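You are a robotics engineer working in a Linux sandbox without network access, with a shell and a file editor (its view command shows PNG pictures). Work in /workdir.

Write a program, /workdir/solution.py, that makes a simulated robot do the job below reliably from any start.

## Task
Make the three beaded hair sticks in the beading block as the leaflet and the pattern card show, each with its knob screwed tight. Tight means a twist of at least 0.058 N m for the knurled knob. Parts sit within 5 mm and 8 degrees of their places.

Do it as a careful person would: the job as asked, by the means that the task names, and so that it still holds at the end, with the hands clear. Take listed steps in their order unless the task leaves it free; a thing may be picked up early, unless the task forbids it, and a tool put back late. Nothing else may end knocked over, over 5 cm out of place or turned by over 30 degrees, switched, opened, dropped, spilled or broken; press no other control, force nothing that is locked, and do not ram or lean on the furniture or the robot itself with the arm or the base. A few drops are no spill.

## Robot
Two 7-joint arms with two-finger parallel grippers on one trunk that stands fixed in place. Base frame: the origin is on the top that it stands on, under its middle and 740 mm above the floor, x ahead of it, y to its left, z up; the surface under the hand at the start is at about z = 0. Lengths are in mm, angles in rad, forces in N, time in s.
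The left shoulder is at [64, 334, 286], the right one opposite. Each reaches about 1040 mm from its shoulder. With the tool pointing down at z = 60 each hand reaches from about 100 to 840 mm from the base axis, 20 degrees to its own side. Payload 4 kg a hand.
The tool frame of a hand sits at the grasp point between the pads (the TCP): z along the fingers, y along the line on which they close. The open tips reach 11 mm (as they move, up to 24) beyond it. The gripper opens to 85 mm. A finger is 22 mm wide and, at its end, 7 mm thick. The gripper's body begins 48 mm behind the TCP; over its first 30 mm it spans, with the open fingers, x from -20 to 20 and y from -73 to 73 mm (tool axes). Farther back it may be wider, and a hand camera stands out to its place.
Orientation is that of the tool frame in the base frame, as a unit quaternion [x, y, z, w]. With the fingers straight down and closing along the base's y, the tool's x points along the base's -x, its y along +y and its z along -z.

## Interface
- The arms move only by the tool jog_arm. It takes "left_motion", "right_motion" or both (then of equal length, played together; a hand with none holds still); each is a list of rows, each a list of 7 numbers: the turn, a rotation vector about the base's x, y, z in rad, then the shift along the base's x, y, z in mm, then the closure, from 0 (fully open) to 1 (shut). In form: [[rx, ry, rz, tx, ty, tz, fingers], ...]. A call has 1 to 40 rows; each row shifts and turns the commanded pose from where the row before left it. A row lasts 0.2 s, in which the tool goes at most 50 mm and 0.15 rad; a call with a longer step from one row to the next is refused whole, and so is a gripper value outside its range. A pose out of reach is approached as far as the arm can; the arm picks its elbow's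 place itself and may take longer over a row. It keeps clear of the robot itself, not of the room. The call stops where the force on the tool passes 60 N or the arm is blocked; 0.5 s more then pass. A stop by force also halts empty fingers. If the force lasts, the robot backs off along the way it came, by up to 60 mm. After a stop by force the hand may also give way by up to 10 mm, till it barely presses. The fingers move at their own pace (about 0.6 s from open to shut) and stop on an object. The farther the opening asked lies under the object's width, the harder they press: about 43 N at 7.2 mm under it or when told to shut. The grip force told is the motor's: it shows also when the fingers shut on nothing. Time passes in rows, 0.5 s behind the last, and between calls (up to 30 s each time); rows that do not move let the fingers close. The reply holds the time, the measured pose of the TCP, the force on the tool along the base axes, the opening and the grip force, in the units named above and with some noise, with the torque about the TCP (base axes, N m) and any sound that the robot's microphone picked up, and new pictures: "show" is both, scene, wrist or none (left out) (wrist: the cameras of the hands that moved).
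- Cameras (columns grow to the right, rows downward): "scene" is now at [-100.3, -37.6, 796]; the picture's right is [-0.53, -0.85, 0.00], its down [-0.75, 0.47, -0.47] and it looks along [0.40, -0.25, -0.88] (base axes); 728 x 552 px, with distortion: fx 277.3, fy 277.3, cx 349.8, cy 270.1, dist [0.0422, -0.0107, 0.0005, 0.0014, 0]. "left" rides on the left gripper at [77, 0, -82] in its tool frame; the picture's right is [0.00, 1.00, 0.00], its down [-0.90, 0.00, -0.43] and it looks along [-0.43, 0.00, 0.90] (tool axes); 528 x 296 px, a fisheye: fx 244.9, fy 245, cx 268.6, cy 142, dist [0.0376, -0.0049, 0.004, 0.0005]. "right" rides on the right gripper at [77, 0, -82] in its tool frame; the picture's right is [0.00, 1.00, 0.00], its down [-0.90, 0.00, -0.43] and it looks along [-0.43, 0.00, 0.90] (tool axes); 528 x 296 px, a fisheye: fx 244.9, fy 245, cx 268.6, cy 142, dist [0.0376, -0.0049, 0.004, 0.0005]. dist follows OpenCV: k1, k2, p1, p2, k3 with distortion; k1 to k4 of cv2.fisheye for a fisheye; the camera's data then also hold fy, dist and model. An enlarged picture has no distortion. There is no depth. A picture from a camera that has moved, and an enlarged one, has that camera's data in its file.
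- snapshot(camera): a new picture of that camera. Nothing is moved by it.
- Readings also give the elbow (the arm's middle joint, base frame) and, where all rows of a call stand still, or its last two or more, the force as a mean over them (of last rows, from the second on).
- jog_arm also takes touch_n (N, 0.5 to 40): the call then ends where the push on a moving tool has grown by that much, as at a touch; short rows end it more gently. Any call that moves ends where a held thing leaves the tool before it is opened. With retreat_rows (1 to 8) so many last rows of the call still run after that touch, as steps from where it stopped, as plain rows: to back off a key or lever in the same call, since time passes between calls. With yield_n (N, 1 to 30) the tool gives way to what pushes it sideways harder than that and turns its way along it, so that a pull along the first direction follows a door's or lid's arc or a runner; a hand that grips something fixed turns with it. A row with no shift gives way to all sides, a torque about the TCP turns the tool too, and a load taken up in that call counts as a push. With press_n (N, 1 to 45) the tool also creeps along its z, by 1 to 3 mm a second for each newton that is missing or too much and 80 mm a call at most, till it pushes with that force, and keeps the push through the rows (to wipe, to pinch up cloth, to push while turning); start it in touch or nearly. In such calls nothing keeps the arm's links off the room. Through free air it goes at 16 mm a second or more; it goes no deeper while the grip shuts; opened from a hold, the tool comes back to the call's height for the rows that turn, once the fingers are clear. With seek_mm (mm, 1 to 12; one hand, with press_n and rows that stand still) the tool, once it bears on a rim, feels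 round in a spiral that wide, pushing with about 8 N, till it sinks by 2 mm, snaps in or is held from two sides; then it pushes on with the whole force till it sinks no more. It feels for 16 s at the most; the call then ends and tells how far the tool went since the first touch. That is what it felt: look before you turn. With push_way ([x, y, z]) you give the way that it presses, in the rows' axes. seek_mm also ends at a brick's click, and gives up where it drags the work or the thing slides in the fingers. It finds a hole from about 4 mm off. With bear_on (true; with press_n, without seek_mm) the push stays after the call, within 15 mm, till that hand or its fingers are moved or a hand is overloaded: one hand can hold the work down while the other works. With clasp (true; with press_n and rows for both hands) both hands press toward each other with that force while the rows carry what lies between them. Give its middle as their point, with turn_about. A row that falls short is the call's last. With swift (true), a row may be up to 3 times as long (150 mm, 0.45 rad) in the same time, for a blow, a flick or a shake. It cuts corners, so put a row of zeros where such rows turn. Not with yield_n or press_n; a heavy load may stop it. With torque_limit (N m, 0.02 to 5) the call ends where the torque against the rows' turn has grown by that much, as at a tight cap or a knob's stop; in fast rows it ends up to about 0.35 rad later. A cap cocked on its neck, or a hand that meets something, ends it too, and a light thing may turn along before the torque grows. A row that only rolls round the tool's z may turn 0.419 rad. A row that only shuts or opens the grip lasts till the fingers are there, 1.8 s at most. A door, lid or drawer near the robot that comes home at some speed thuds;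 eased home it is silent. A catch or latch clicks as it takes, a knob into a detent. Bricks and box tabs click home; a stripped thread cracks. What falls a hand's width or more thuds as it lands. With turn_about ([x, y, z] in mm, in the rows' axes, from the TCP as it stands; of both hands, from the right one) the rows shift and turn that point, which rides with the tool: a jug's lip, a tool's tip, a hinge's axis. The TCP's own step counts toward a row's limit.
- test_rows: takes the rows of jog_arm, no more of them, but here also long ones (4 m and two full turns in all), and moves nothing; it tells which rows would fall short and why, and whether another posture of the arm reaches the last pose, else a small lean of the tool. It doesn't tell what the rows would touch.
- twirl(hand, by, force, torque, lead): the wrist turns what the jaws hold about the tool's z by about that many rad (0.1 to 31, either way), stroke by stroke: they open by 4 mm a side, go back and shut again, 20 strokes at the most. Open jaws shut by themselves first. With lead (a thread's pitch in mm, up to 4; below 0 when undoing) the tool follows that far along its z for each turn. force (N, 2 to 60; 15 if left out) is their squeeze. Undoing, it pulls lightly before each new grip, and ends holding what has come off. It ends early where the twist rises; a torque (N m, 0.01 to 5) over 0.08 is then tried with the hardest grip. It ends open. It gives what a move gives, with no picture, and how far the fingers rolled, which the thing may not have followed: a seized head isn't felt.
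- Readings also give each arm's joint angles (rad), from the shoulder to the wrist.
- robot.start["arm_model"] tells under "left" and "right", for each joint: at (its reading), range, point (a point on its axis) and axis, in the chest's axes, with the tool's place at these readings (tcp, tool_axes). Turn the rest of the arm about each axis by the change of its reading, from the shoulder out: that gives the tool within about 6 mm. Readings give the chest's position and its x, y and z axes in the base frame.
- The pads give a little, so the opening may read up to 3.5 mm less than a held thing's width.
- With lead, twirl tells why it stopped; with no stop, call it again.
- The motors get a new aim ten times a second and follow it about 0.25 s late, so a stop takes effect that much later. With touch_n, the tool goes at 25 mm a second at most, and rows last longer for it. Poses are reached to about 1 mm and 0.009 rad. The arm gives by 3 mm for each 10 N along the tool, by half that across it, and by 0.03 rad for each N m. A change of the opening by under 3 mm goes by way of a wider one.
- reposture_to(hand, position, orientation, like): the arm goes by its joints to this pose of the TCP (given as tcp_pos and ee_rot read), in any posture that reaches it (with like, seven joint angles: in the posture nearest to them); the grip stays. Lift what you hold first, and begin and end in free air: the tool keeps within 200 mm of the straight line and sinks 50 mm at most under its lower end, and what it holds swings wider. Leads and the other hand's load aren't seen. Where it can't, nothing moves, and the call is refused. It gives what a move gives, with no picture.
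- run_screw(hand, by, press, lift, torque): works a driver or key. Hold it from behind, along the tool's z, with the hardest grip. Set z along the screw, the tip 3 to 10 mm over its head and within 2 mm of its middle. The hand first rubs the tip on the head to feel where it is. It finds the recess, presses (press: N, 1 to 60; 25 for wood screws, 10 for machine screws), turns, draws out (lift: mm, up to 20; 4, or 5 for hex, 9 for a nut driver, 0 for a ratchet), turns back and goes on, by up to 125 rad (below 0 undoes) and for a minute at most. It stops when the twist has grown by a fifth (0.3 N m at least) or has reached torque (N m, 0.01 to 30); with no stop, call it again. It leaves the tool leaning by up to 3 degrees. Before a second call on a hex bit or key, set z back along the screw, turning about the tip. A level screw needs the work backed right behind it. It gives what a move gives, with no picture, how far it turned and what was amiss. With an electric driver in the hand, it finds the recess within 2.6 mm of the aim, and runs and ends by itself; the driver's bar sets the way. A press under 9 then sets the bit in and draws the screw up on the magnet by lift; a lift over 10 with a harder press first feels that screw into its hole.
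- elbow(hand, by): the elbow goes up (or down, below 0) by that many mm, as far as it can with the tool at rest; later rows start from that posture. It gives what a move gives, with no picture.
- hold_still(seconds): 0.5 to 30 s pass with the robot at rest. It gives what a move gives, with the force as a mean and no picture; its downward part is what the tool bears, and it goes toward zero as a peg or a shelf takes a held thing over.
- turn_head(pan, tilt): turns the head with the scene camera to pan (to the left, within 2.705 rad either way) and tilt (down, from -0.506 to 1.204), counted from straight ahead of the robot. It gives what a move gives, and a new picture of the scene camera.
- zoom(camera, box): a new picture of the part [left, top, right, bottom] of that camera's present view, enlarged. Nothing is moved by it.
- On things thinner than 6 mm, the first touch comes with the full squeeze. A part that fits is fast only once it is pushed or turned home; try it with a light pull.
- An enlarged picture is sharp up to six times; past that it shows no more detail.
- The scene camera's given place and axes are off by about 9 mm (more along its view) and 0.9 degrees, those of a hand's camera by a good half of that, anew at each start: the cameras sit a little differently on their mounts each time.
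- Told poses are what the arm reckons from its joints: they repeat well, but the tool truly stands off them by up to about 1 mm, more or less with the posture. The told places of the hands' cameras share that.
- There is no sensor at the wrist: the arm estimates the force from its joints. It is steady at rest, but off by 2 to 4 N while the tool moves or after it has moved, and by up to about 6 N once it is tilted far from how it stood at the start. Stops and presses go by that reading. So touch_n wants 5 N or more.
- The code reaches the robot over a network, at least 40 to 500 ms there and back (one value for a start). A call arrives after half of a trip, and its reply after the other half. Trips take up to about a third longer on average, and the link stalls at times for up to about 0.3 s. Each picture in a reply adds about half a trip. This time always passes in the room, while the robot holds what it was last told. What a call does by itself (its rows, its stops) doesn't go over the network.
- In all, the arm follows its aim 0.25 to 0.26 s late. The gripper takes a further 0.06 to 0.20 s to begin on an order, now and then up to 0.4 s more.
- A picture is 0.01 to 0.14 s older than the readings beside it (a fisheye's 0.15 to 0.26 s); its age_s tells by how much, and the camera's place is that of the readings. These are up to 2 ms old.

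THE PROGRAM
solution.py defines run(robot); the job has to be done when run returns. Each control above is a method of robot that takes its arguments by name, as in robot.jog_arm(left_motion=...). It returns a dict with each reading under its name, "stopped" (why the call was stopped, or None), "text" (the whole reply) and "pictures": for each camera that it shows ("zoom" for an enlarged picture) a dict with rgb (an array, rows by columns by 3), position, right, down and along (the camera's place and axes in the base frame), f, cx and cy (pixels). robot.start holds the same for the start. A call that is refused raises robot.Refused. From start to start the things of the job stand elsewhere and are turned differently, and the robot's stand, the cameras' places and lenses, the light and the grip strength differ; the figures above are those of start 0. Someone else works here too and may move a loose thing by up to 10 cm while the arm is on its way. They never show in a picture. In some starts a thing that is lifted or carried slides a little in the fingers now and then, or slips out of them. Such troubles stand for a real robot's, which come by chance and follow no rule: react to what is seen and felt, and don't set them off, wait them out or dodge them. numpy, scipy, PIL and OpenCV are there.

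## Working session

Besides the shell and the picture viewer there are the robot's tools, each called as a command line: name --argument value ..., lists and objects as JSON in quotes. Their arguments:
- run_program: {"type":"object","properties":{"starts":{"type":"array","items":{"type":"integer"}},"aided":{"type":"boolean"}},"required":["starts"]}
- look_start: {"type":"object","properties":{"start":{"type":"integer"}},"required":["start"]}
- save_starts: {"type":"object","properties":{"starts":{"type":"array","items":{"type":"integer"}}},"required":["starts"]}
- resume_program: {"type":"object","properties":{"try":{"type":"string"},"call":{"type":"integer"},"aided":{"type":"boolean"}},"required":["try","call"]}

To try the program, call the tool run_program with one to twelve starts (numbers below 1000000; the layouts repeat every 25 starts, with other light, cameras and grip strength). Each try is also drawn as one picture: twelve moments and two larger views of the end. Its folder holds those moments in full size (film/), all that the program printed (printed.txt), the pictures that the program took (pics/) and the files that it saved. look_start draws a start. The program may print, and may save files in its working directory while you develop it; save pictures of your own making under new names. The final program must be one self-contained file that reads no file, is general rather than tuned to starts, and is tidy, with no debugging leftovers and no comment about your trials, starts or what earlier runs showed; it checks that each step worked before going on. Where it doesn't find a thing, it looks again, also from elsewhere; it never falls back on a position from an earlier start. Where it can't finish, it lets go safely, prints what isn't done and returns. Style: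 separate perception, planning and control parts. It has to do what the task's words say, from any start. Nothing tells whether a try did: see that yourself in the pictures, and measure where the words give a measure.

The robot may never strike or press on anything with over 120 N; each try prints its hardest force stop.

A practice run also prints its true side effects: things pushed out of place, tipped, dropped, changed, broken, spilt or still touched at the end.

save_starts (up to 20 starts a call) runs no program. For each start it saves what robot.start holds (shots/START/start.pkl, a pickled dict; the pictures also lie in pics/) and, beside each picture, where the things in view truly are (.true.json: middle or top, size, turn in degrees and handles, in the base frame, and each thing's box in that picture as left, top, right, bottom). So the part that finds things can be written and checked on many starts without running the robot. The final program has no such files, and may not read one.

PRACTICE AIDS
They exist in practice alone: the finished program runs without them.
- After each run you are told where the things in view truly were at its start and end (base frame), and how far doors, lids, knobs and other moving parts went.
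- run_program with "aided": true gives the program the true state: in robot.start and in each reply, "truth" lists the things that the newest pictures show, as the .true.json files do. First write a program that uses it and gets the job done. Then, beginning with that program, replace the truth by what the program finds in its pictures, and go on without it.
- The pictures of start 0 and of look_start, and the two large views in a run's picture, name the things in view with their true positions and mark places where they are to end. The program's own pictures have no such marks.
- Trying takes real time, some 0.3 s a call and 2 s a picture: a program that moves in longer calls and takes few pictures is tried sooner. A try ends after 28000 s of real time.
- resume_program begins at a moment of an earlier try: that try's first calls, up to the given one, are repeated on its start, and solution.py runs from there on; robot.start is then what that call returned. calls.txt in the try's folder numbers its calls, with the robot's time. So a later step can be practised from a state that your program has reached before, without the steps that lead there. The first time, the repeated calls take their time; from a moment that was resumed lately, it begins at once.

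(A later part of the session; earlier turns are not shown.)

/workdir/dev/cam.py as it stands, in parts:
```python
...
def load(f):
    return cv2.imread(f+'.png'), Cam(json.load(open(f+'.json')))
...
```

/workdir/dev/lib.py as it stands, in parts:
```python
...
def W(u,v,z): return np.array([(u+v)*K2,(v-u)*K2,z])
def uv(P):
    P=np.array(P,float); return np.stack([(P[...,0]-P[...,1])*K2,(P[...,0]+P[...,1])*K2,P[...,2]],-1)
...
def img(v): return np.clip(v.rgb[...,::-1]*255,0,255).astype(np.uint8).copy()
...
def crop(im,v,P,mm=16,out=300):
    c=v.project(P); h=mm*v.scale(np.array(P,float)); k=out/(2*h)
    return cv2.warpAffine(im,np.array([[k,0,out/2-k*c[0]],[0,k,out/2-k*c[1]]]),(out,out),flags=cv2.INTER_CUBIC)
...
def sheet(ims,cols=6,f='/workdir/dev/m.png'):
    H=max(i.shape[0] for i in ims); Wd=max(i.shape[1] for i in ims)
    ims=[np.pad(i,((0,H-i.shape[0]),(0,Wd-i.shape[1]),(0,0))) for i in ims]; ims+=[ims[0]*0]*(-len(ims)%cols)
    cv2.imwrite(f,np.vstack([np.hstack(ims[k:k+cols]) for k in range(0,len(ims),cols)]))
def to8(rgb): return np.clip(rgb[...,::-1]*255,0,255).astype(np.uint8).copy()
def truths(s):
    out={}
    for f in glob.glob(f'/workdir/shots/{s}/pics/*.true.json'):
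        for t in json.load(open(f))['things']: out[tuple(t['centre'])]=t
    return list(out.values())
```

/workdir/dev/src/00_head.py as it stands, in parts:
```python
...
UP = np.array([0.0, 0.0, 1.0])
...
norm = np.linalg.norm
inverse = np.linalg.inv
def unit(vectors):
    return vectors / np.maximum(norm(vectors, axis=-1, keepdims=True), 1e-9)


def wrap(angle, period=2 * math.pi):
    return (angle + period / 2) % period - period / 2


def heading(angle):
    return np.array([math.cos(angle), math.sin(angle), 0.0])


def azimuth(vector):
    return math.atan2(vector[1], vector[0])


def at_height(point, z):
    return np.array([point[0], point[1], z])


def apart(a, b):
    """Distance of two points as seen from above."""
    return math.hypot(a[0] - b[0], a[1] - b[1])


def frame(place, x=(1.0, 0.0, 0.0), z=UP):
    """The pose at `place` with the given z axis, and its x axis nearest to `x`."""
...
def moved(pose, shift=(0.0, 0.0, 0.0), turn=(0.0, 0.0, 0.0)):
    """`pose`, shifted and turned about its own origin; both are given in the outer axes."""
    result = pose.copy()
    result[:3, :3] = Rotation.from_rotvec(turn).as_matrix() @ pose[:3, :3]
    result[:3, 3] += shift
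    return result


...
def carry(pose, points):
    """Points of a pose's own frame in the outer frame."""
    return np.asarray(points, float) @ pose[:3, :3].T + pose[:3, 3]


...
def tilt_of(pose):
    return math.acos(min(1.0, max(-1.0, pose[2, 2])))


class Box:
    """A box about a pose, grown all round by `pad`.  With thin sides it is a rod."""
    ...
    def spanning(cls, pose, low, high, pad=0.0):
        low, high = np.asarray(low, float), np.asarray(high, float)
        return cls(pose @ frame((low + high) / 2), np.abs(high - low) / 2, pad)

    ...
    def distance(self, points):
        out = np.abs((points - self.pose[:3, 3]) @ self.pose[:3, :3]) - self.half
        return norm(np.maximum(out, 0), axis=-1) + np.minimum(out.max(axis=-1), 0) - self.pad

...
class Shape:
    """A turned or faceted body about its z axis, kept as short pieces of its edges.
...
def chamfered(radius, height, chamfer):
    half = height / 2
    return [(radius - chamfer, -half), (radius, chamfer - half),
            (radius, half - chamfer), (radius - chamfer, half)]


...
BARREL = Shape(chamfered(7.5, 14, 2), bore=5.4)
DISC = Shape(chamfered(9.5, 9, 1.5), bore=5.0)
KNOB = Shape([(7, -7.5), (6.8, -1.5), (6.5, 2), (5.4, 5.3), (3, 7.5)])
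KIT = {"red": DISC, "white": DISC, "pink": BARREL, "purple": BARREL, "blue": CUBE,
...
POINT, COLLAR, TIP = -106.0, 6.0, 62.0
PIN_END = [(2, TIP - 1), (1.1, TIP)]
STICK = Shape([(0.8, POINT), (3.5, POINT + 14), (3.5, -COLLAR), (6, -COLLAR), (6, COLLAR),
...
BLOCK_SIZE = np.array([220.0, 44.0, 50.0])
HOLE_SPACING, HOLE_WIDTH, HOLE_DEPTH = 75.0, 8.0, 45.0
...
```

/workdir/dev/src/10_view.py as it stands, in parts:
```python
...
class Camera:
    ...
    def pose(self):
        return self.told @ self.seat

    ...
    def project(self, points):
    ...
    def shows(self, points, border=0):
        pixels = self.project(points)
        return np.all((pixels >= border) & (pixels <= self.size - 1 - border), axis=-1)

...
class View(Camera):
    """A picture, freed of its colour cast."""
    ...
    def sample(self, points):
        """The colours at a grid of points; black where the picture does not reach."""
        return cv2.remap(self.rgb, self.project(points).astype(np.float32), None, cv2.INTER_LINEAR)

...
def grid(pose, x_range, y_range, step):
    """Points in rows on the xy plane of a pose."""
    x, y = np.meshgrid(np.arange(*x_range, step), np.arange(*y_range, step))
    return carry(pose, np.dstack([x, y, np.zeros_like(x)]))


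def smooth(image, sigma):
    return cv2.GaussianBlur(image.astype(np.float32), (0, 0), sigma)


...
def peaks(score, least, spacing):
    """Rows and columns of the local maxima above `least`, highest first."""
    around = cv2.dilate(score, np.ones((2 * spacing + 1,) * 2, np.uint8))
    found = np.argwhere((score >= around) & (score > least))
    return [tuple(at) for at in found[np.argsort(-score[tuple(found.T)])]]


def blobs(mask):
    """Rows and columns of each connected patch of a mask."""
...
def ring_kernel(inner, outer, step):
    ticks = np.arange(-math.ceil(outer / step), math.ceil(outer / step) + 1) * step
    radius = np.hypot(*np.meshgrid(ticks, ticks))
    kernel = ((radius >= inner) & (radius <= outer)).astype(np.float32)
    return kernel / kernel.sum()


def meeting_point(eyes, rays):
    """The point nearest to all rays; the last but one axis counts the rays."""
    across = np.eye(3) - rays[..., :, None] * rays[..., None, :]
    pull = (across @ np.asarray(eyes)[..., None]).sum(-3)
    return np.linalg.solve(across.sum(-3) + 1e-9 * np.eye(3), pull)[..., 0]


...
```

View /workdir/dev/m.png

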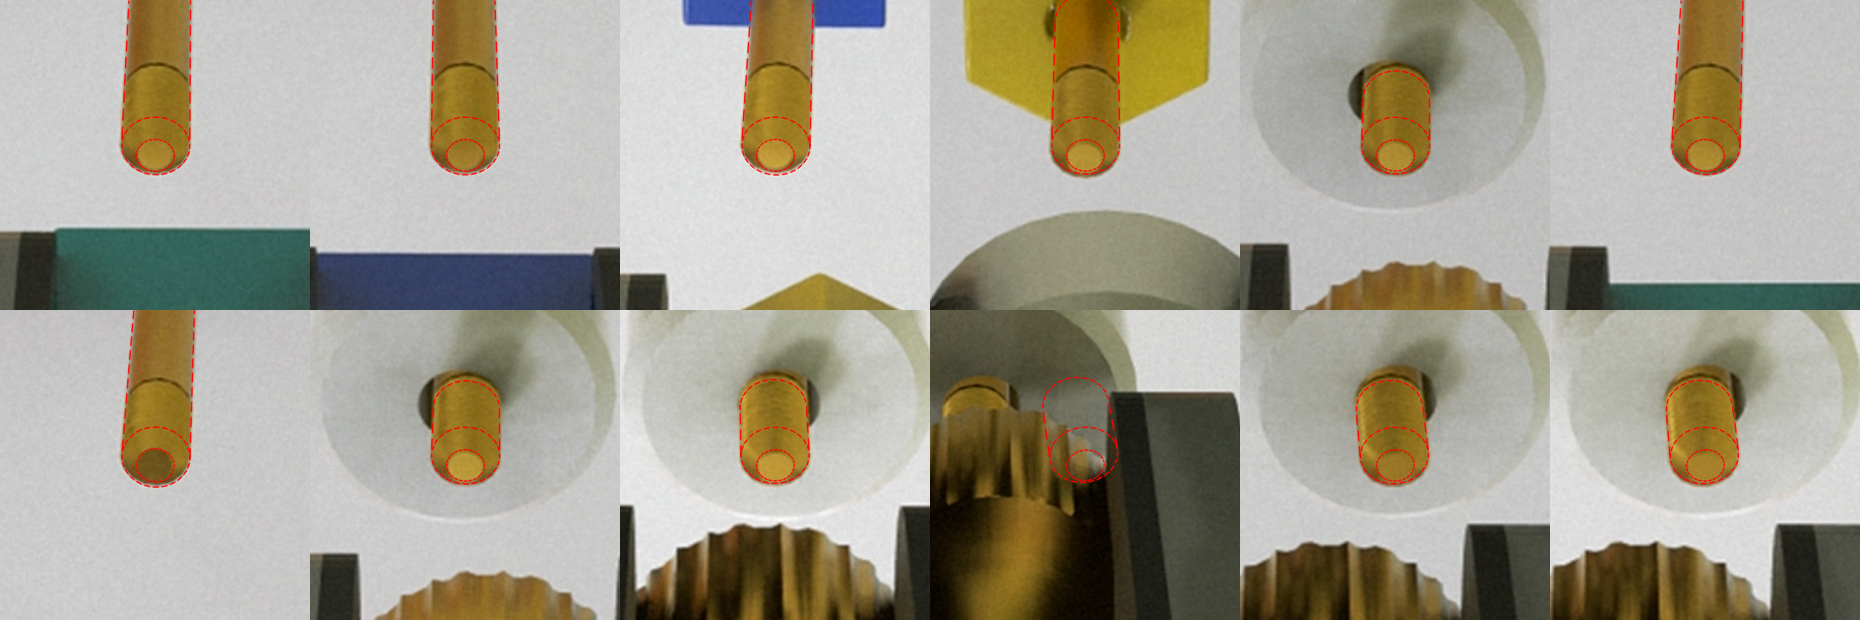

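```bash
cd /workdir; python3 - <<'EOF'
import re
s=open('dev/src/00_head.py').read()
s=s.replace("DISC = Shape(chamfered(9.5, 9, 1.5), bore=5.0)","DISC = Shape(chamfered(9.55, 9, 1.2), bore=5.0)")
s=s.replace("KNOB = Shape([(7, -7.5), (6.8, -1.5), (6.5, 2), (5.4, 5.3), (3, 7.5)])","KNOB = Shape([(7, -7.5), (7, -1.5), (6.7, 2), (6, 4.2), (4.8, 6), (3.1, 7.5)])")
s=s.replace("PIN_END = [(2, TIP - 1), (1.1, TIP)]","PIN_END = [(1.95, TIP - 1), (1.05, TIP)]")
open('dev/src/00_head.py','w').write(s)
EOF
cat > dev/src/11_bench.py <<'EOF'


# ---- The block, and the seat of a hand's camera --------------------------------------

def find_holes(view, centre, reach):
    """The block's holes within `reach` of a place: three dark spots in a row on wood."""
    step = 1.5
    points = grid(frame(at_height(centre, BLOCK_SIZE[2])), (-reach, reach), (-reach, reach), step)
    rgb = view.sample(points)
    hue, saturation, value = hsv(rgb)
    wood = (hue > 12) & (hue < 50) & (saturation > 0.3) & (value > 0.15)
    ring = ring_kernel(8, 14, step)
    darker = 1 - smooth(value, 1.5 / step) / (cv2.filter2D(value, -1, ring) + 0.01)
    darker *= cv2.filter2D(wood.astype(np.float32), -1, ring) > 0.9
    spots = peaks(darker, 0.12, 8)[:60]
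    rows = [(min(darker[a], darker[b], darker[c]), a, b, c)
            for a, c in itertools.combinations(spots, 2)
            if abs(apart(points[a], points[c]) - 2 * HOLE_SPACING) < 9
            for b in spots if apart(points[b], (points[a] + points[c]) / 2) < 4]
    if not rows:
        return None
    holes = [points[at] for at in max(rows)[1:]]
    return np.array(holes if norm(holes[0]) < norm(holes[2]) else holes[::-1])


def hole_ray(view, guess):
    """The direction, in the camera's own axes, of the hole near `guess`."""
    step = 0.2
    points = grid(frame(guess), (-16, 16), (-16, 16), step)
    if not view.shows(points[::20, ::20], border=2).all():
        return None
    red = smooth(view.sample(points)[..., 0], 1)
    light, dark = np.median(red), np.percentile(red, 2)
    for patch in blobs(red < (light + dark) / 2) if dark < 0.6 * light else ():
        width = 2 * step * math.sqrt(len(patch[0]) / math.pi)
        if abs(width - HOLE_WIDTH) < 2 and np.ptp(patch, axis=1).max() * step < HOLE_WIDTH + 3:
            return view.rays(view.project(points[patch].mean(0))) @ view.pose[:3, :3]
    return None


def calibrate(views, holes):
    """Set the seat of the views' camera so that all see the holes alike; give the holes."""
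    sights = [(view.told, k, ray) for view in views for k in range(3)
              for ray in [hole_ray(view, holes[k])] if ray is not None]
    if len(sights) < 10:
        return None

    def seat_of(x):
        return moved(np.eye(4), x[:3], x[3:6] / 100)

    def misses(x):
        seat, found = seat_of(x), x[6:].reshape(3, 3)
        seen = [carry(inverse(told @ seat), found[k]) for told, k, _ in sights]
        off = [(point - ray * (point @ ray))[:2] / 0.2 for point, (_, _, ray) in zip(seen, sights)]
        return np.concatenate([*off, x[:3] / 4, x[3:6] / 0.7, (found[:, 2] - BLOCK_SIZE[2]) / 0.4])

    best = least_squares(misses, np.concatenate([np.zeros(6), holes.ravel()]), loss="soft_l1")
    if np.median(np.abs(best.fun)) > 1.5:
        return None
    views[0].seat[:] = seat_of(best.x)
    return best.x[6:].reshape(3, 3)


def block_frame(holes):
    """On the table under the middle hole, with x along the row of holes."""
    return frame(at_height(holes.mean(0), 0), holes[2] - holes[0])


def numbered_from_first(views, holes):
    """Whether the numerals, read from the side of the block that bears them, start at holes[0]."""
    block = block_frame(holes)
    ink = {}
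    for side in (-1, 1):
        face = block @ frame((0, side * BLOCK_SIZE[1] / 2, 0), z=(0, -1, 0))
        points = grid(face, (-100, 100), (12, 42), 1)
        outward = side * block[:3, 1]
        view = max((view for view in views if view.shows(points[::5, ::5]).all()), default=None,
                   key=lambda view: unit(view.eye - face[:3, 3]) @ outward)
        value = smooth(hsv(view.sample(points))[2], 0.7) if view else np.ones(points.shape[:2])
        marks = np.max(1 - value / (np.median(value, axis=1, keepdims=True) + 0.01), axis=0)
        ink[side] = np.median([marks[100 + at - 8:100 + at + 8].max() for at in (-75, 0, 75)])
    return ink[-1] >= ink[1]


# ---- The leaflet and the card --------------------------------------------------------

@dataclass
class Board:
    """A printed board that leans back: x runs along its foot, y up its face, z out of it."""
    pose: np.ndarray
    width: float
    length: float

    def box(self):
        return Box.spanning(self.pose, (0, 0, -120), (self.width, self.length, 0), pad=6)


def print_cloud(views):
    """Printed marks that two views share, as points in space."""
    sift = cv2.SIFT_create(contrastThreshold=0.015)
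    marks = []
    for view in views:
        grey = cv2.cvtColor(np.uint8(np.clip(view.rgb, 0, 1) * 255), cv2.COLOR_RGB2GRAY)
        found, looks = sift.detectAndCompute(cv2.resize(grey, None, fx=2, fy=2), None)
        if len(found) > 1:
            marks.append((view, view.rays(np.array([mark.pt for mark in found]) / 2 - 0.25), looks))
    cloud = [np.zeros((0, 3))]
    for (one, rays, looks), (other, other_rays, other_looks) in itertools.combinations(marks, 2):
        pairs = [(first.queryIdx, first.trainIdx)
                 for first, second in cv2.BFMatcher().knnMatch(looks, other_looks, 2)
                 if first.distance < 0.8 * second.distance]
        if pairs:
            both = np.stack([rays[[a for a, _ in pairs]], other_rays[[b for _, b in pairs]]], 1)
            points = meeting_point([one.eye, other.eye], both)
            miss = norm(np.cross(points - one.eye, both[:, 0]), axis=1)
            cloud.append(points[(miss < 3) & (norm(np.cross(both[:, 0], both[:, 1]), axis=1) > 0.15)])
    return np.concatenate(cloud)


def find_boards(views):
    """The leaning planes that the print lies on."""
    cloud = print_cloud(views)
    cloud = cloud[(cloud[:, 2] > 10) & (cloud[:, 2] < 320)]
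    chance, boards = np.random.default_rng(0), []
    while len(cloud) >= 20 and len(boards) < 2:
        a, b, c = cloud[chance.integers(len(cloud), size=(3, 3000))]
        normals = unit(np.cross(b - a, c - a))
        leaning = np.abs(np.abs(normals[:, 2]) - 0.5) < 0.2
        near = np.abs(cloud @ normals.T - np.sum(a * normals, axis=1)) < 4
        on = near[:, np.argmax(near.sum(0) * leaning)]
        if on.sum() < 20:
            break
        for _ in range(3):
            on = main_run(cloud, on)
            middle = cloud[on].mean(0)
            normal = np.linalg.svd(cloud[on] - middle, full_matrices=False)[2][2]
            on = np.abs((cloud - middle) @ normal) < 4
        normal *= np.sign(normal[2])
        plane = frame(middle, np.cross(UP, normal), normal)
        x, y, _ = carry(inverse(plane), cloud[main_run(cloud, on)]).T
        foot = -middle[2] / plane[2, 1]
        boards.append(Board(plane @ frame((x.min() - 30, foot, 0)), np.ptp(x) + 60, y.max() + 15 - foot))
        cloud = cloud[boards[-1].box().distance(cloud) > 15]
    return boards


def main_run(cloud, chosen):
    """Of the chosen points, the largest group that has no wide gap in it."""
    points = cloud[chosen]
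    along = points[:, :2] @ np.linalg.svd(points[:, :2] - points[:, :2].mean(0), full_matrices=False)[2][0]
    order = np.argsort(along)
    run = max(np.split(order, np.nonzero(np.diff(along[order]) > 70)[0] + 1), key=len)
    return np.isin(np.arange(len(cloud)), np.nonzero(chosen)[0][run])
EOF
cat > dev/t3.py <<'EOF'
exec(open('/workdir/dev/lib.py').read())
H0=np.array([W(u,-40,50) for u in (355,430,505)])
for s in range(20):
    st=pickle.load(open(f'shots/{s}/start.pkl','rb')); out=[]
    for c in ('scene','right','left'):
        h=find_holes(View(st['pictures'][c],np.eye(4)),(350,-150,0),650)
        out.append('-' if h is None else str(np.round(uv(h-H0).mean(0)[:2])))
    print(s,out,end='; ')
print()
for s in (6,12,16,17):
    F=sorted(glob.glob(f'runs/019_start{s}/pics/*.png')); seat={k:np.eye(4) for k in 'rls'}
    V=[view(f,seat['s' if i in(2,3) else 'l' if i==0 or i>=26 else 'r']) for i,f in enumerate(F)]
    t=time.time(); h=find_holes(V[3],(350,-150,0),650); print(s,'zoom',uv(h-H0).mean(0),'%.1fs'%(time.time()-t))
    b=find_boards(V[4:7]); 
    h=find_holes(V[21],h[1],150); print(uv(h-H0).mean(0))
    t=time.time(); hr=calibrate(V[21:26],h); print('right',uv(hr-H0).ravel(),seat['r'][:3,3],'%.1fs'%(time.time()-t))
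    hl=calibrate(V[27:31],hr); print('left',None if hl is None else uv(hl-H0).ravel(),seat['l'][:3,3])
    print('numerals',numbered_from_first([v for v in V[4:26] if v.fisheye],hr))
    t=time.time(); b2=find_boards(V[4:7]); b3=find_boards(V[4:7]+[V[26]]+V[27:32])
    for B in (b,b2,b3):
        print('   boards',[(np.round(uv(x.pose[:3,3])[:2]).tolist(),round(np.degrees(azimuth(x.pose[:3,0]))+45),round(np.degrees(tilt_of(x.pose))),round(x.width),round(x.length)) for x in B],'%.1fs'%(time.time()-t))
    pickle.dump(dict(seat=seat,hr=hr,hl=hl),open(f'dev/cal{s}.pkl','wb'))
EOF
python3 dev/t3.py
```

```text
0 ['[ 0. 12.]', '[-5.  5.]', '-']; 1 ['[ -3. -14.]', '-', '-']; 2 ['[ 2. -4.]', '[-10.   8.]', '-']; 3 ['[ -7. -17.]', '[5. 4.]', '-']; 4 ['[14. 12.]', '-', '-']; 5 ['[2. 9.]', '-', '-']; 6 ['[ 3. 10.]', '-', '-']; 7 ['[-10. -22.]', '-', '-']; 8 ['[-6.  8.]', '-', '-']; 9 ['[-30. -18.]', '[-13.   0.]', '-']; 10 ['[-0.  5.]', '-', '-']; 11 ['[-11.   3.]', '-', '-']; 12 ['[  1. -13.]', '-', '-']; 13 ['[-3. -6.]', '-', '-']; 14 ['[10.  8.]', '-', '-']; 15 ['[-3.  7.]', '-', '-']; 16 ['[-0. -2.]', '-', '-']; 17 ['[19.  3.]', '[ 3. -4.]', '-']; 18 ['[-9.  3.]', '-', '-']; 19 ['[-4.  3.]', '-', '-']; 
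6 zoom [2.75 9.59 0.  ] 0.1s
[-2.2   2.52  0.  ]
right [-0.45  0.4   0.05 -0.35  0.42 -0.05 -0.28  0.3   0.02] [1.81 2.45 4.48] 0.1s
left [ 0.03  0.32  0.    0.04  0.2  -0.02 -0.16  0.11  0.11] [ 6.8  -1.55  5.47]
numerals True
   boards [([455.0, 191.0], -20, 60, 322, 318), ([-40.0, 48.0], 5, 60, 455, 315)] 1.6s
   boards [([454.0, 196.0], -21, 60, 321, 315), ([-42.0, 54.0], 5, 60, 454, 311)] 1.6s
   boards [([-42.0, 56.0], 6, 60, 458, 309), ([453.0, 195.0], -20, 60, 321, 315)] 1.6s
12 zoom [  0.98 -13.39   0.  ] 0.1s
[-6.44  1.82  0.  ]
right [ 0.49 -0.26 -0.01  0.49 -0.28 -0.01  0.49 -0.35  0.04] [6.47 0.24 3.54] 0.1s
left [-0.   -0.25  0.1   0.07 -0.   -0.01  0.09  0.2   0.13] [ 1.88 -7.59 -8.34]
numerals True
   boards [([501.0, 82.0], 18, 60, 319, 314), ([-10.0, 109.0], -6, 59, 456, 318)] 1.6s
   boards [([494.0, 87.0], 18, 60, 319, 314), ([-17.0, 115.0], -6, 59, 456, 320)] 1.6s
   boards [([-26.0, 113.0], -6, 59, 465, 321), ([491.0, 87.0], 18, 60, 321, 314)] 1.6s
16 zoom [-0.43 -2.07  0.  ] 0.1s
[-0.43 -4.19  0.  ]
right [-0.71  0.03  0.1  -0.7  -0.49 -0.03 -0.77 -1.04 -0.05] [-0.23 -3.33  1.1 ] 0.1s
left [-0.59 -0.31  0.04 -0.66 -0.19 -0.04 -0.76 -0.09  0.05] [ 2.6  -1.51  4.6 ]
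numerals True
   boards [([530.0, 95.0], 30, 60, 286, 321), ([-20.0, 61.0], 1, 60, 457, 323)] 2.2s
   boards [([531.0, 96.0], 30, 60, 287, 315), ([-21.0, 64.0], 1, 60, 459, 323)] 2.2s
   boards [([-21.0, 60.0], 1, 59, 460, 325), ([530.0, 97.0], 30, 60, 287, 315)] 2.2s
17 zoom [18.66  2.88  0.  ] 0.1s
[-3.61  1.82  0.  ]
right [ 0.38  0.21 -0.04  0.02  0.41 -0.   -0.35  0.5   0.06] [3.43 0.36 1.47] 0.1s
left [-0.19 -0.52 -0.1  -0.11 -0.35 -0.09  0.01 -0.15  0.07] [ 0.21 -1.61 -5.47]
numerals True
   boards [([598.0, 87.0], 18, 60, 276, 316), ([57.0, 187.0], -10, 60, 440, 284)] 1.3s
   boards [([593.0, 89.0], 18, 60, 276, 317), ([53.0, 188.0], -10, 60, 440, 284)] 1.3s
   boards [([40.0, 186.0], -10, 59, 457, 287), ([593.0, 90.0], 18, 60, 276, 317)] 1.3s
```

```bash
cd /workdir; cat >> dev/lib.py <<'EOF'
def data(s):
    F=sorted(glob.glob(f'/workdir/runs/019_start{s}/pics/*.png')); c=pickle.load(open(f'/workdir/dev/cal{s}.pkl','rb')); seat=c['seat']
    return [view(f,seat['s' if i in(2,3) else 'l' if i==0 or i>=26 else 'r']) for i,f in enumerate(F)],c['hr']
EOF
cat > dev/t4.py <<'EOF'
exec(open('/workdir/dev/lib.py').read())
ims=[]
for s in (6,12,16,17):
    V,h=data(s); B=sorted(find_boards(V[4:7]),key=lambda b:b.width)
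    for b,vs in ((B[0],(4,5,6)),(B[1],(6,))):
        for k in vs:
            o=to8(V[k].sample(grid(b.pose,(-30,b.width+30),(-20,340),1.1)))
            cv2.rectangle(o,(27,18),(int((b.width+30)/1.1),int((b.length+20)/1.1)),(0,0,255),1)
            ims.append(o[::-1].copy())
sheet(ims,4)
EOF
python3 dev/t4.py
```

```text
(no output)
```

View /workdir/dev/m.png

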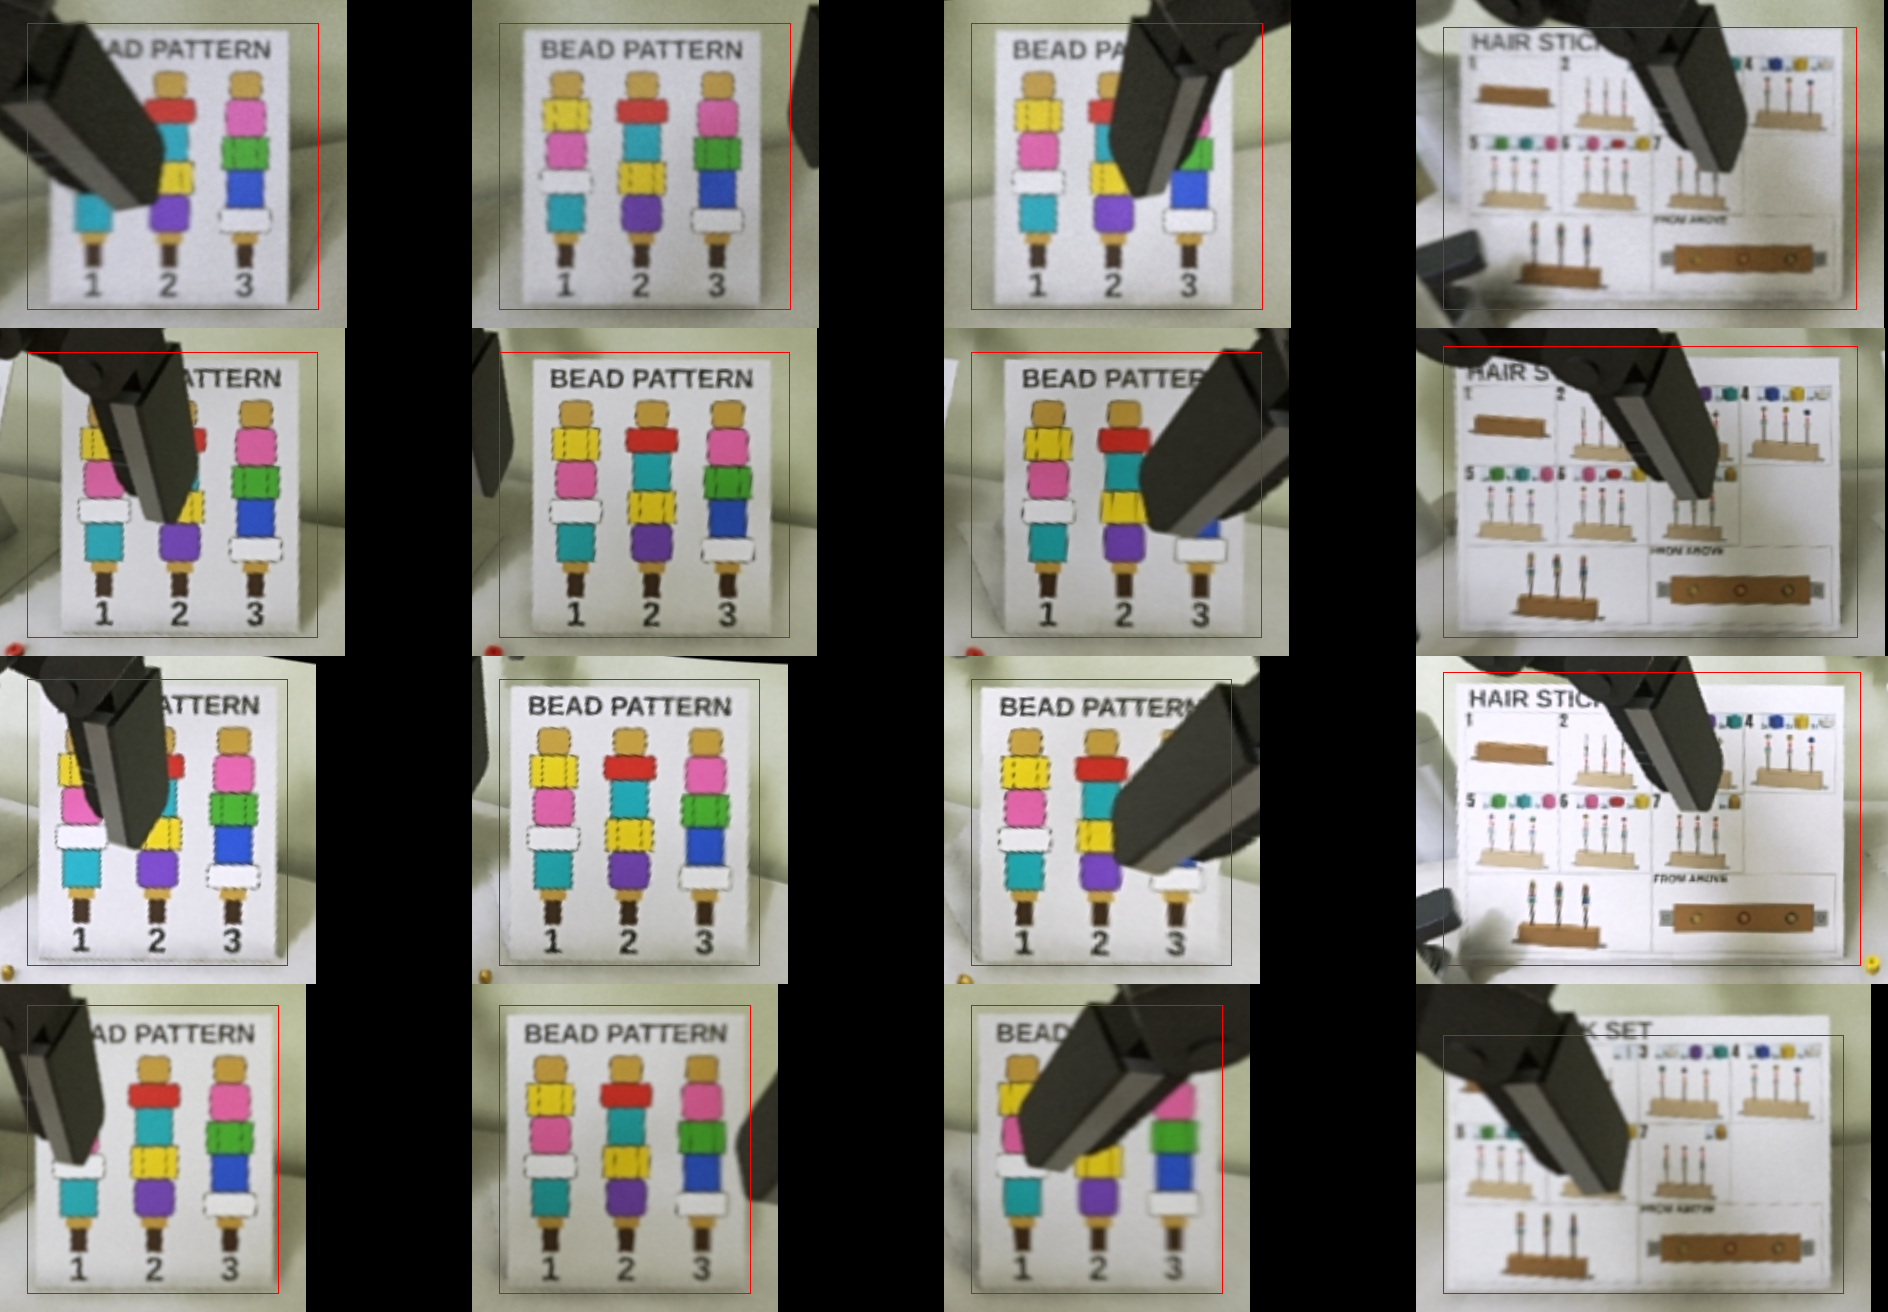

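```bash
cd /workdir; cat > dev/t5.py <<'EOF'
exec(open('/workdir/dev/lib.py').read())
rows=[]
for s in (6,12,16,17):
    V,h=data(s); B=sorted(find_boards(V[4:7]),key=lambda b:b.width)
    rgb=V[5].sample(grid(B[0].pose,(0,B[0].width),(0,310),1)); H,S,Vv=hsv(rgb)
    m=(S>.4)&(Vv>.3); hist=np.bincount((H[m]//4).astype(int),minlength=90); print(s,'card hues',[(4*i+2,hist[i]) for i in range(90) if hist[i]>250 and hist[i]>=max(hist[i-1],hist[(i+1)%90])].__repr__().replace('np.int64',''))
    T=[t for t in truths(s) if 'stick' not in t['name']]
    for t in T:
        o=[]
        for v in V[9:21]+[V[26]]+V[27:31]:
            P=np.array(t['centre'])
            if not v.shows(P,8): continue
            H,S,Vv=hsv(v.sample(grid(frame(P),(-8,8),(-8,8),1))); m=(S>.33)&(Vv>.12)
            if m.sum()>60: 
                hh=H[m]; hh=np.where(hh>350,hh-360,hh); o.append((np.median(hh),np.median(S[m]),np.median(Vv[m])))
        o=np.array(o)
        if len(o)>2: rows.append((np.median(o[:,0]),'%s %s n%d hue %s sat %s val %s'%(s,t['name'][:4],len(o),np.round(np.percentile(o[:,0],[10,50,90])),np.percentile(o[:,1],[10,50,90]),np.percentile(o[:,2],[10,50,90]))))
for r in sorted(rows): print(r[1])
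print([len(truths(s)) for s in range(20)])
EOF
python3 dev/t5.py
```

```text
6 card hues [(2, (1139)), (42, (2424)), (54, (1619)), (110, (1280)), (190, (1732)), (226, (1415)), (262, (969)), (322, (1073))]
12 card hues [(2, (707)), (42, (3270)), (50, (2191)), (106, (1351)), (182, (2428)), (222, (866)), (266, (1216)), (330, (2486))]
16 card hues [(2, (1060)), (42, (3215)), (54, (2887)), (106, (875)), (182, (1590)), (226, (1368)), (266, (1411)), (326, (2534))]
17 card hues [(6, (1307)), (42, (3092)), (50, (2368)), (106, (1193)), (178, (2311)), (226, (1258)), (270, (1125)), (334, (2374))]
6 disc n12 hue [4. 6. 9.] sat [0.63 0.69 0.76] val [0.46 0.6  0.73]
17 disc n11 hue [5. 6. 7.] sat [0.71 0.78 0.8 ] val [0.61 0.65 0.72]
12 disc n11 hue [6. 6. 8.] sat [0.68 0.77 0.83] val [0.52 0.6  0.65]
16 disc n7 hue [6. 7. 7.] sat [0.65 0.72 0.76] val [0.68 0.72 0.78]
6 knur n11 hue [40. 41. 42.] sat [0.54 0.67 0.7 ] val [0.48 0.51 0.58]
17 knur n8 hue [40. 42. 43.] sat [0.55 0.66 0.71] val [0.5  0.55 0.6 ]
16 knur n9 hue [43. 43. 44.] sat [0.57 0.68 0.72] val [0.5  0.53 0.59]
12 knur n4 hue [42. 44. 44.] sat [0.54 0.58 0.67] val [0.43 0.46 0.49]
6 hexa n10 hue [48. 48. 49.] sat [0.59 0.69 0.8 ] val [0.46 0.6  0.66]
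12 hexa n10 hue [49. 50. 51.] sat [0.73 0.77 0.82] val [0.53 0.61 0.69]
17 hexa n9 hue [49. 50. 51.] sat [0.69 0.75 0.87] val [0.57 0.67 0.73]
6 hexa n9 hue [50. 50. 51.] sat [0.51 0.7  0.8 ] val [0.62 0.7  0.76]
12 hexa n7 hue [49. 51. 52.] sat [0.71 0.73 0.8 ] val [0.55 0.64 0.73]
16 hexa n11 hue [50. 51. 51.] sat [0.69 0.76 0.88] val [0.7  0.75 0.8 ]
17 hexa n10 hue [50. 51. 52.] sat [0.45 0.74 0.84] val [0.72 0.77 0.82]
16 hexa n10 hue [50. 52. 53.] sat [0.56 0.65 0.75] val [0.63 0.78 0.93]
12 hexa n12 hue [102. 103. 105.] sat [0.58 0.64 0.68] val [0.36 0.41 0.48]
17 hexa n10 hue [105. 106. 107.] sat [0.54 0.59 0.68] val [0.55 0.57 0.6 ]
16 hexa n11 hue [106. 107. 108.] sat [0.51 0.59 0.65] val [0.52 0.65 0.72]
6 hexa n9 hue [106. 108. 110.] sat [0.57 0.62 0.67] val [0.38 0.47 0.52]
17 cube n7 hue [175. 177. 180.] sat [0.52 0.56 0.64] val [0.41 0.48 0.51]
12 cube n12 hue [176. 178. 180.] sat [0.5  0.56 0.66] val [0.37 0.49 0.57]
6 cube n9 hue [173. 178. 180.] sat [0.53 0.58 0.66] val [0.35 0.44 0.5 ]
16 cube n12 hue [170. 178. 185.] sat [0.47 0.53 0.67] val [0.41 0.5  0.72]
17 cube n13 hue [174. 179. 180.] sat [0.55 0.6  0.66] val [0.4  0.45 0.57]
12 cube n10 hue [181. 182. 186.] sat [0.41 0.62 0.71] val [0.43 0.53 0.6 ]
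6 cube n8 hue [180. 182. 184.] sat [0.58 0.63 0.69] val [0.4  0.48 0.55]
16 cube n10 hue [182. 184. 187.] sat [0.51 0.62 0.66] val [0.48 0.58 0.74]
16 cube n12 hue [223. 224. 224.] sat [0.45 0.6  0.62] val [0.28 0.47 0.52]
17 cube n9 hue [225. 226. 226.] sat [0.63 0.67 0.71] val [0.48 0.54 0.59]
12 cube n7 hue [226. 226. 226.] sat [0.6  0.61 0.68] val [0.43 0.46 0.57]
6 cube n12 hue [226. 227. 228.] sat [0.56 0.65 0.72] val [0.52 0.63 0.7 ]
6 barr n8 hue [263. 264. 265.] sat [0.46 0.51 0.55] val [0.45 0.48 0.53]
12 barr n10 hue [264. 265. 266.] sat [0.47 0.49 0.55] val [0.45 0.55 0.61]
17 barr n10 hue [265. 265. 266.] sat [0.43 0.47 0.55] val [0.53 0.54 0.56]
16 barr n11 hue [265. 269. 271.] sat [0.4  0.45 0.51] val [0.4  0.44 0.54]
6 barr n11 hue [331. 334. 336.] sat [0.46 0.49 0.54] val [0.58 0.67 0.72]
12 barr n8 hue [333. 334. 337.] sat [0.47 0.49 0.53] val [0.56 0.63 0.72]
6 barr n9 hue [332. 335. 337.] sat [0.47 0.51 0.53] val [0.55 0.64 0.68]
12 barr n10 hue [333. 335. 336.] sat [0.47 0.49 0.53] val [0.55 0.65 0.73]
17 barr n8 hue [334. 335. 336.] sat [0.45 0.49 0.54] val [0.66 0.67 0.73]
16 barr n7 hue [332. 336. 338.] sat [0.43 0.48 0.53] val [0.66 0.75 0.82]
16 barr n9 hue [334. 338. 341.] sat [0.45 0.49 0.53] val [0.59 0.71 0.79]
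17 barr n11 hue [336. 340. 341.] sat [0.41 0.5  0.54] val [0.55 0.61 0.74]
[16, 16, 16, 16, 16, 16, 16, 16, 16, 16, 16, 16, 16, 16, 16, 16, 16, 16, 16, 16]
```

```bash
cd /workdir; python3 - <<'EOF'
s=open('dev/src/11_bench.py').read()
s=s.replace("""        cloud = cloud[boards[-1].box().distance(cloud) > 15]
    return boards
""","""        cloud = cloud[boards[-1].box().distance(cloud) > 15]
    return [Board(board.pose, board.width, max(other.length for other in boards)) for board in boards]
""")
s+='''

HUES = {"red": 6, "brass": 42, "yellow": 50, "green": 106, "teal": 180, "blue": 225,
        "purple": 265, "pink": 335}
GOLDEN = ("brass", "yellow")


def hue_name(hue):
    return min(HUES, key=lambda name: abs(wrap(hue - HUES[name], 360)))


def colour_of(pixels):
    """The kit's colour that most of these pixels have, or None."""
    hue, saturation, value = (channel.ravel() for channel in hsv(pixels.reshape(1, -1, 3)))
    coloured = (saturation > 0.3) & (value > 0.1)
    if coloured.mean() > 0.3:
        return hue_name(np.median(wrap(hue[coloured] - 140, 360)) + 140)
    return "white" if np.median(value) > 0.3 else None


def read_pattern(rgb):
    """The beads of each stick, bottom up, on a square-on picture of the card (1 mm a pixel)."""
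    _, saturation, value = hsv(rgb)
    cover = ((saturation > 0.35) & (value > 0.3)).sum(0) > 70
    columns = [run for is_column, run in runs(cover) if is_column and 25 < len(run) < 70]
    pattern = []
    for column in columns:
        middle = column[len(column) // 2]
        rows = [colour_of(row) for row in rgb[:, middle - 12:middle + 13]]
        bands = [(colour, len(run)) for colour, run in runs(rows) if len(run) >= 6]
        brass = [k for k, (colour, _) in enumerate(bands) if colour == "brass"]
        between = bands[brass[0]:brass[-1]] if brass else []
        pattern.append(tuple(colour for colour, height in between if colour != "brass" and height > 15))
    complete = len(pattern) == 3 and all(len(beads) == BEADS_PER_STICK and None not in beads for beads in pattern)
    return tuple(pattern) if complete else None


def runs(values):
    for value, run in itertools.groupby(range(len(values)), key=values.__getitem__):
        yield value, list(run)


def find_pattern(views, boards):
    """The pattern as most views of the card have it.  Their brightest blend is free of the fingers."""
    readings = []
    for board in boards:
        points = grid(board.pose, (0, board.width), (0, board.length), 1)
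        pictures = np.array([view.sample(points) for view in views])
        blend = np.take_along_axis(pictures, pictures.max(3, keepdims=True).argmax(0)[None], 0)[0]
        readings += filter(None, map(read_pattern, [*pictures, blend]))
    return max(readings, key=readings.count, default=None)


# ---- The mat -------------------------------------------------------------------------

@dataclass
class Mat:
    box: Box
    pegs: list

    def inside(self, point):
        """How far a place lies inside the mat's edge; below 0 outside."""
        return np.min(self.box.half[:2] - np.abs(carry(inverse(self.box.pose), point)[:2]))

    def inward(self, point):
        local = carry(inverse(self.box.pose), point)[:2]
        axis = np.argmin(self.box.half[:2] - np.abs(local))
        return -np.sign(local[axis]) * self.box.pose[:3, axis]


def find_mat(views, area):
    """The grey-blue rectangle within a grid of points, and the rows of pegs on it."""
    points = area + MAT_HEIGHT * UP
    votes, seen = np.zeros((2, *points.shape[:2]))
    for view in views:
        rgb = smooth(view.sample(points), 1)
        _, saturation, value = hsv(rgb)
        plain = (value > 0.25) & (saturation < 0.3)
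        seen += plain
        votes += plain & (rgb[..., 2] > 1.03 * rgb[..., 0]) & (value < 0.8 * np.percentile(value, 98))
    mask = cv2.morphologyEx(np.uint8(votes > 0.5 * seen), cv2.MORPH_OPEN, np.ones((9, 9), np.uint8))
    patch = max(blobs(mask), key=lambda patch: len(patch[0]), default=None)
    if patch is None:
        return None
    centre, size, angle = cv2.minAreaRect(points[patch][:, :2].astype(np.float32))
    if min(size) < 80:
        return None
    box = Box(frame((*centre, MAT_HEIGHT / 2), heading(deg(angle))), np.array([*size, MAT_HEIGHT]) / 2)
    return Mat(box, find_pegs(views, box))


def find_pegs(views, box):
    """The pegs stand in rows, so those that show also tell of the ones beside a bead."""
    x, y = box.half[:2] - 8
    points = grid(moved(box.pose, (MAT_HEIGHT / 2 + 2) * UP), (-x, x), (-y, y), 1)
    marks = []
    for view in views:
        _, saturation, value = hsv(view.sample(points))
        plain = smooth((saturation > 0.3) | (value < 0.15), 5) < 0.02
        marks.append(np.ma.array(1 - smooth(value, 1.5) / (smooth(value, 6) + 0.01), mask=~plain))
    marks = np.ma.median(marks, axis=0).filled(0).astype(np.float32)
    spots = np.array(peaks(marks, 0.035, 12)).reshape(-1, 2)
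    lines = []
    for ticks in np.sort(spots, axis=0).T:
        groups = np.split(ticks, np.nonzero(np.diff(ticks) > 5)[0] + 1)
        lines.append([int(np.median(group)) for group in groups if len(group) >= 2])
    return [points[at] for at in itertools.product(*lines)]
'''
open('dev/src/11_bench.py','w').write(s)
EOF
cat > dev/t6.py <<'EOF'
exec(open('/workdir/dev/lib.py').read())
ims=[]
for s in (6,12,16,17):
    V,h=data(s); B=find_boards(V[4:7]); t=time.time()
    print(s,find_pattern(V[4:7],B),'%.1f'%(time.time()-t)); t=time.time()
    blk=block_frame(h); area=grid(blk,(-450,680),(-320,300),1.5)
    m=find_mat(V[9:21],area); print('  mat',uv(m.box.pose[:3,3]),m.box.half,np.degrees(azimuth(m.box.pose[:3,0])),len(m.pegs),'%.1f'%(time.time()-t))
    print('  ',np.round(uv(m.pegs)[:,:2]).astype(int).tolist())
    for v in (V[14],V[16]):
        im=img(v)
        for p in m.pegs: cv2.circle(im,tuple(v.project(p).round().astype(int)),5,(0,0,255),1)
        c=carry(m.box.pose,m.box.half*[(1,1,1),(1,-1,1),(-1,-1,1),(-1,1,1)]); cv2.polylines(im,[v.project(c).round().astype(np.int32)],True,(0,0,255),1)
        ims.append(crop(im,v,m.box.pose[:3,3],140,450))
sheet(ims,4)
EOF
python3 dev/t6.py
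```

```text
6 (('teal', 'white', 'pink', 'yellow'), ('purple', 'yellow', 'teal', 'red'), ('white', 'blue', 'green', 'pink')) 0.2
  mat [718.35 -92.08   4.  ] [ 71.25 122.25   4.  ] 44.95916748046876 25 0.3
   [[820, -138], [820, -119], [820, -89], [820, -39], [820, -30], [785, -138], [785, -119], [785, -89], [785, -39], [785, -30], [770, -138], [770, -119], [770, -89], [770, -39], [770, -30], [720, -138], [720, -119], [720, -89], [720, -39], [720, -30], [671, -138], [671, -119], [671, -89], [671, -39], [671, -30]]
12 (('teal', 'white', 'pink', 'yellow'), ('purple', 'yellow', 'teal', 'red'), ('white', 'blue', 'green', 'pink')) 0.2
  mat [ 719.19 -120.48    4.  ] [ 43.5  122.25   4.  ] 44.96417236328125 8 0.2
   [[821, -141], [821, -90], [771, -141], [771, -90], [721, -141], [721, -90], [674, -141], [674, -90]]
16 (('teal', 'white', 'pink', 'yellow'), ('purple', 'yellow', 'teal', 'red'), ('white', 'blue', 'green', 'pink')) 0.2
  mat [718.4  -94.07   4.  ] [ 72. 123.   4.] 44.59006881713867 15 0.3
   [[818, -144], [818, -94], [819, -44], [768, -143], [768, -93], [769, -43], [718, -143], [718, -93], [719, -43], [669, -143], [669, -93], [670, -43], [619, -142], [619, -92], [620, -42]]
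17 (('teal', 'white', 'pink', 'yellow'), ('purple', 'yellow', 'teal', 'red'), ('white', 'blue', 'green', 'pink')) 0.2Traceback (most recent call last):
  File "/workdir/dev/t6.py", line 7, in <module>
    m=find_mat(V[9:21],area); print('  mat',uv(m.box.pose[:3,3]),m.box.half,np.degrees(azimuth(m.box.pose[:3,0])),len(m.pegs),'%.1f'%(time.time()-t))
                                               ^^^^^
AttributeError: 'NoneType' object has no attribute 'box'
```

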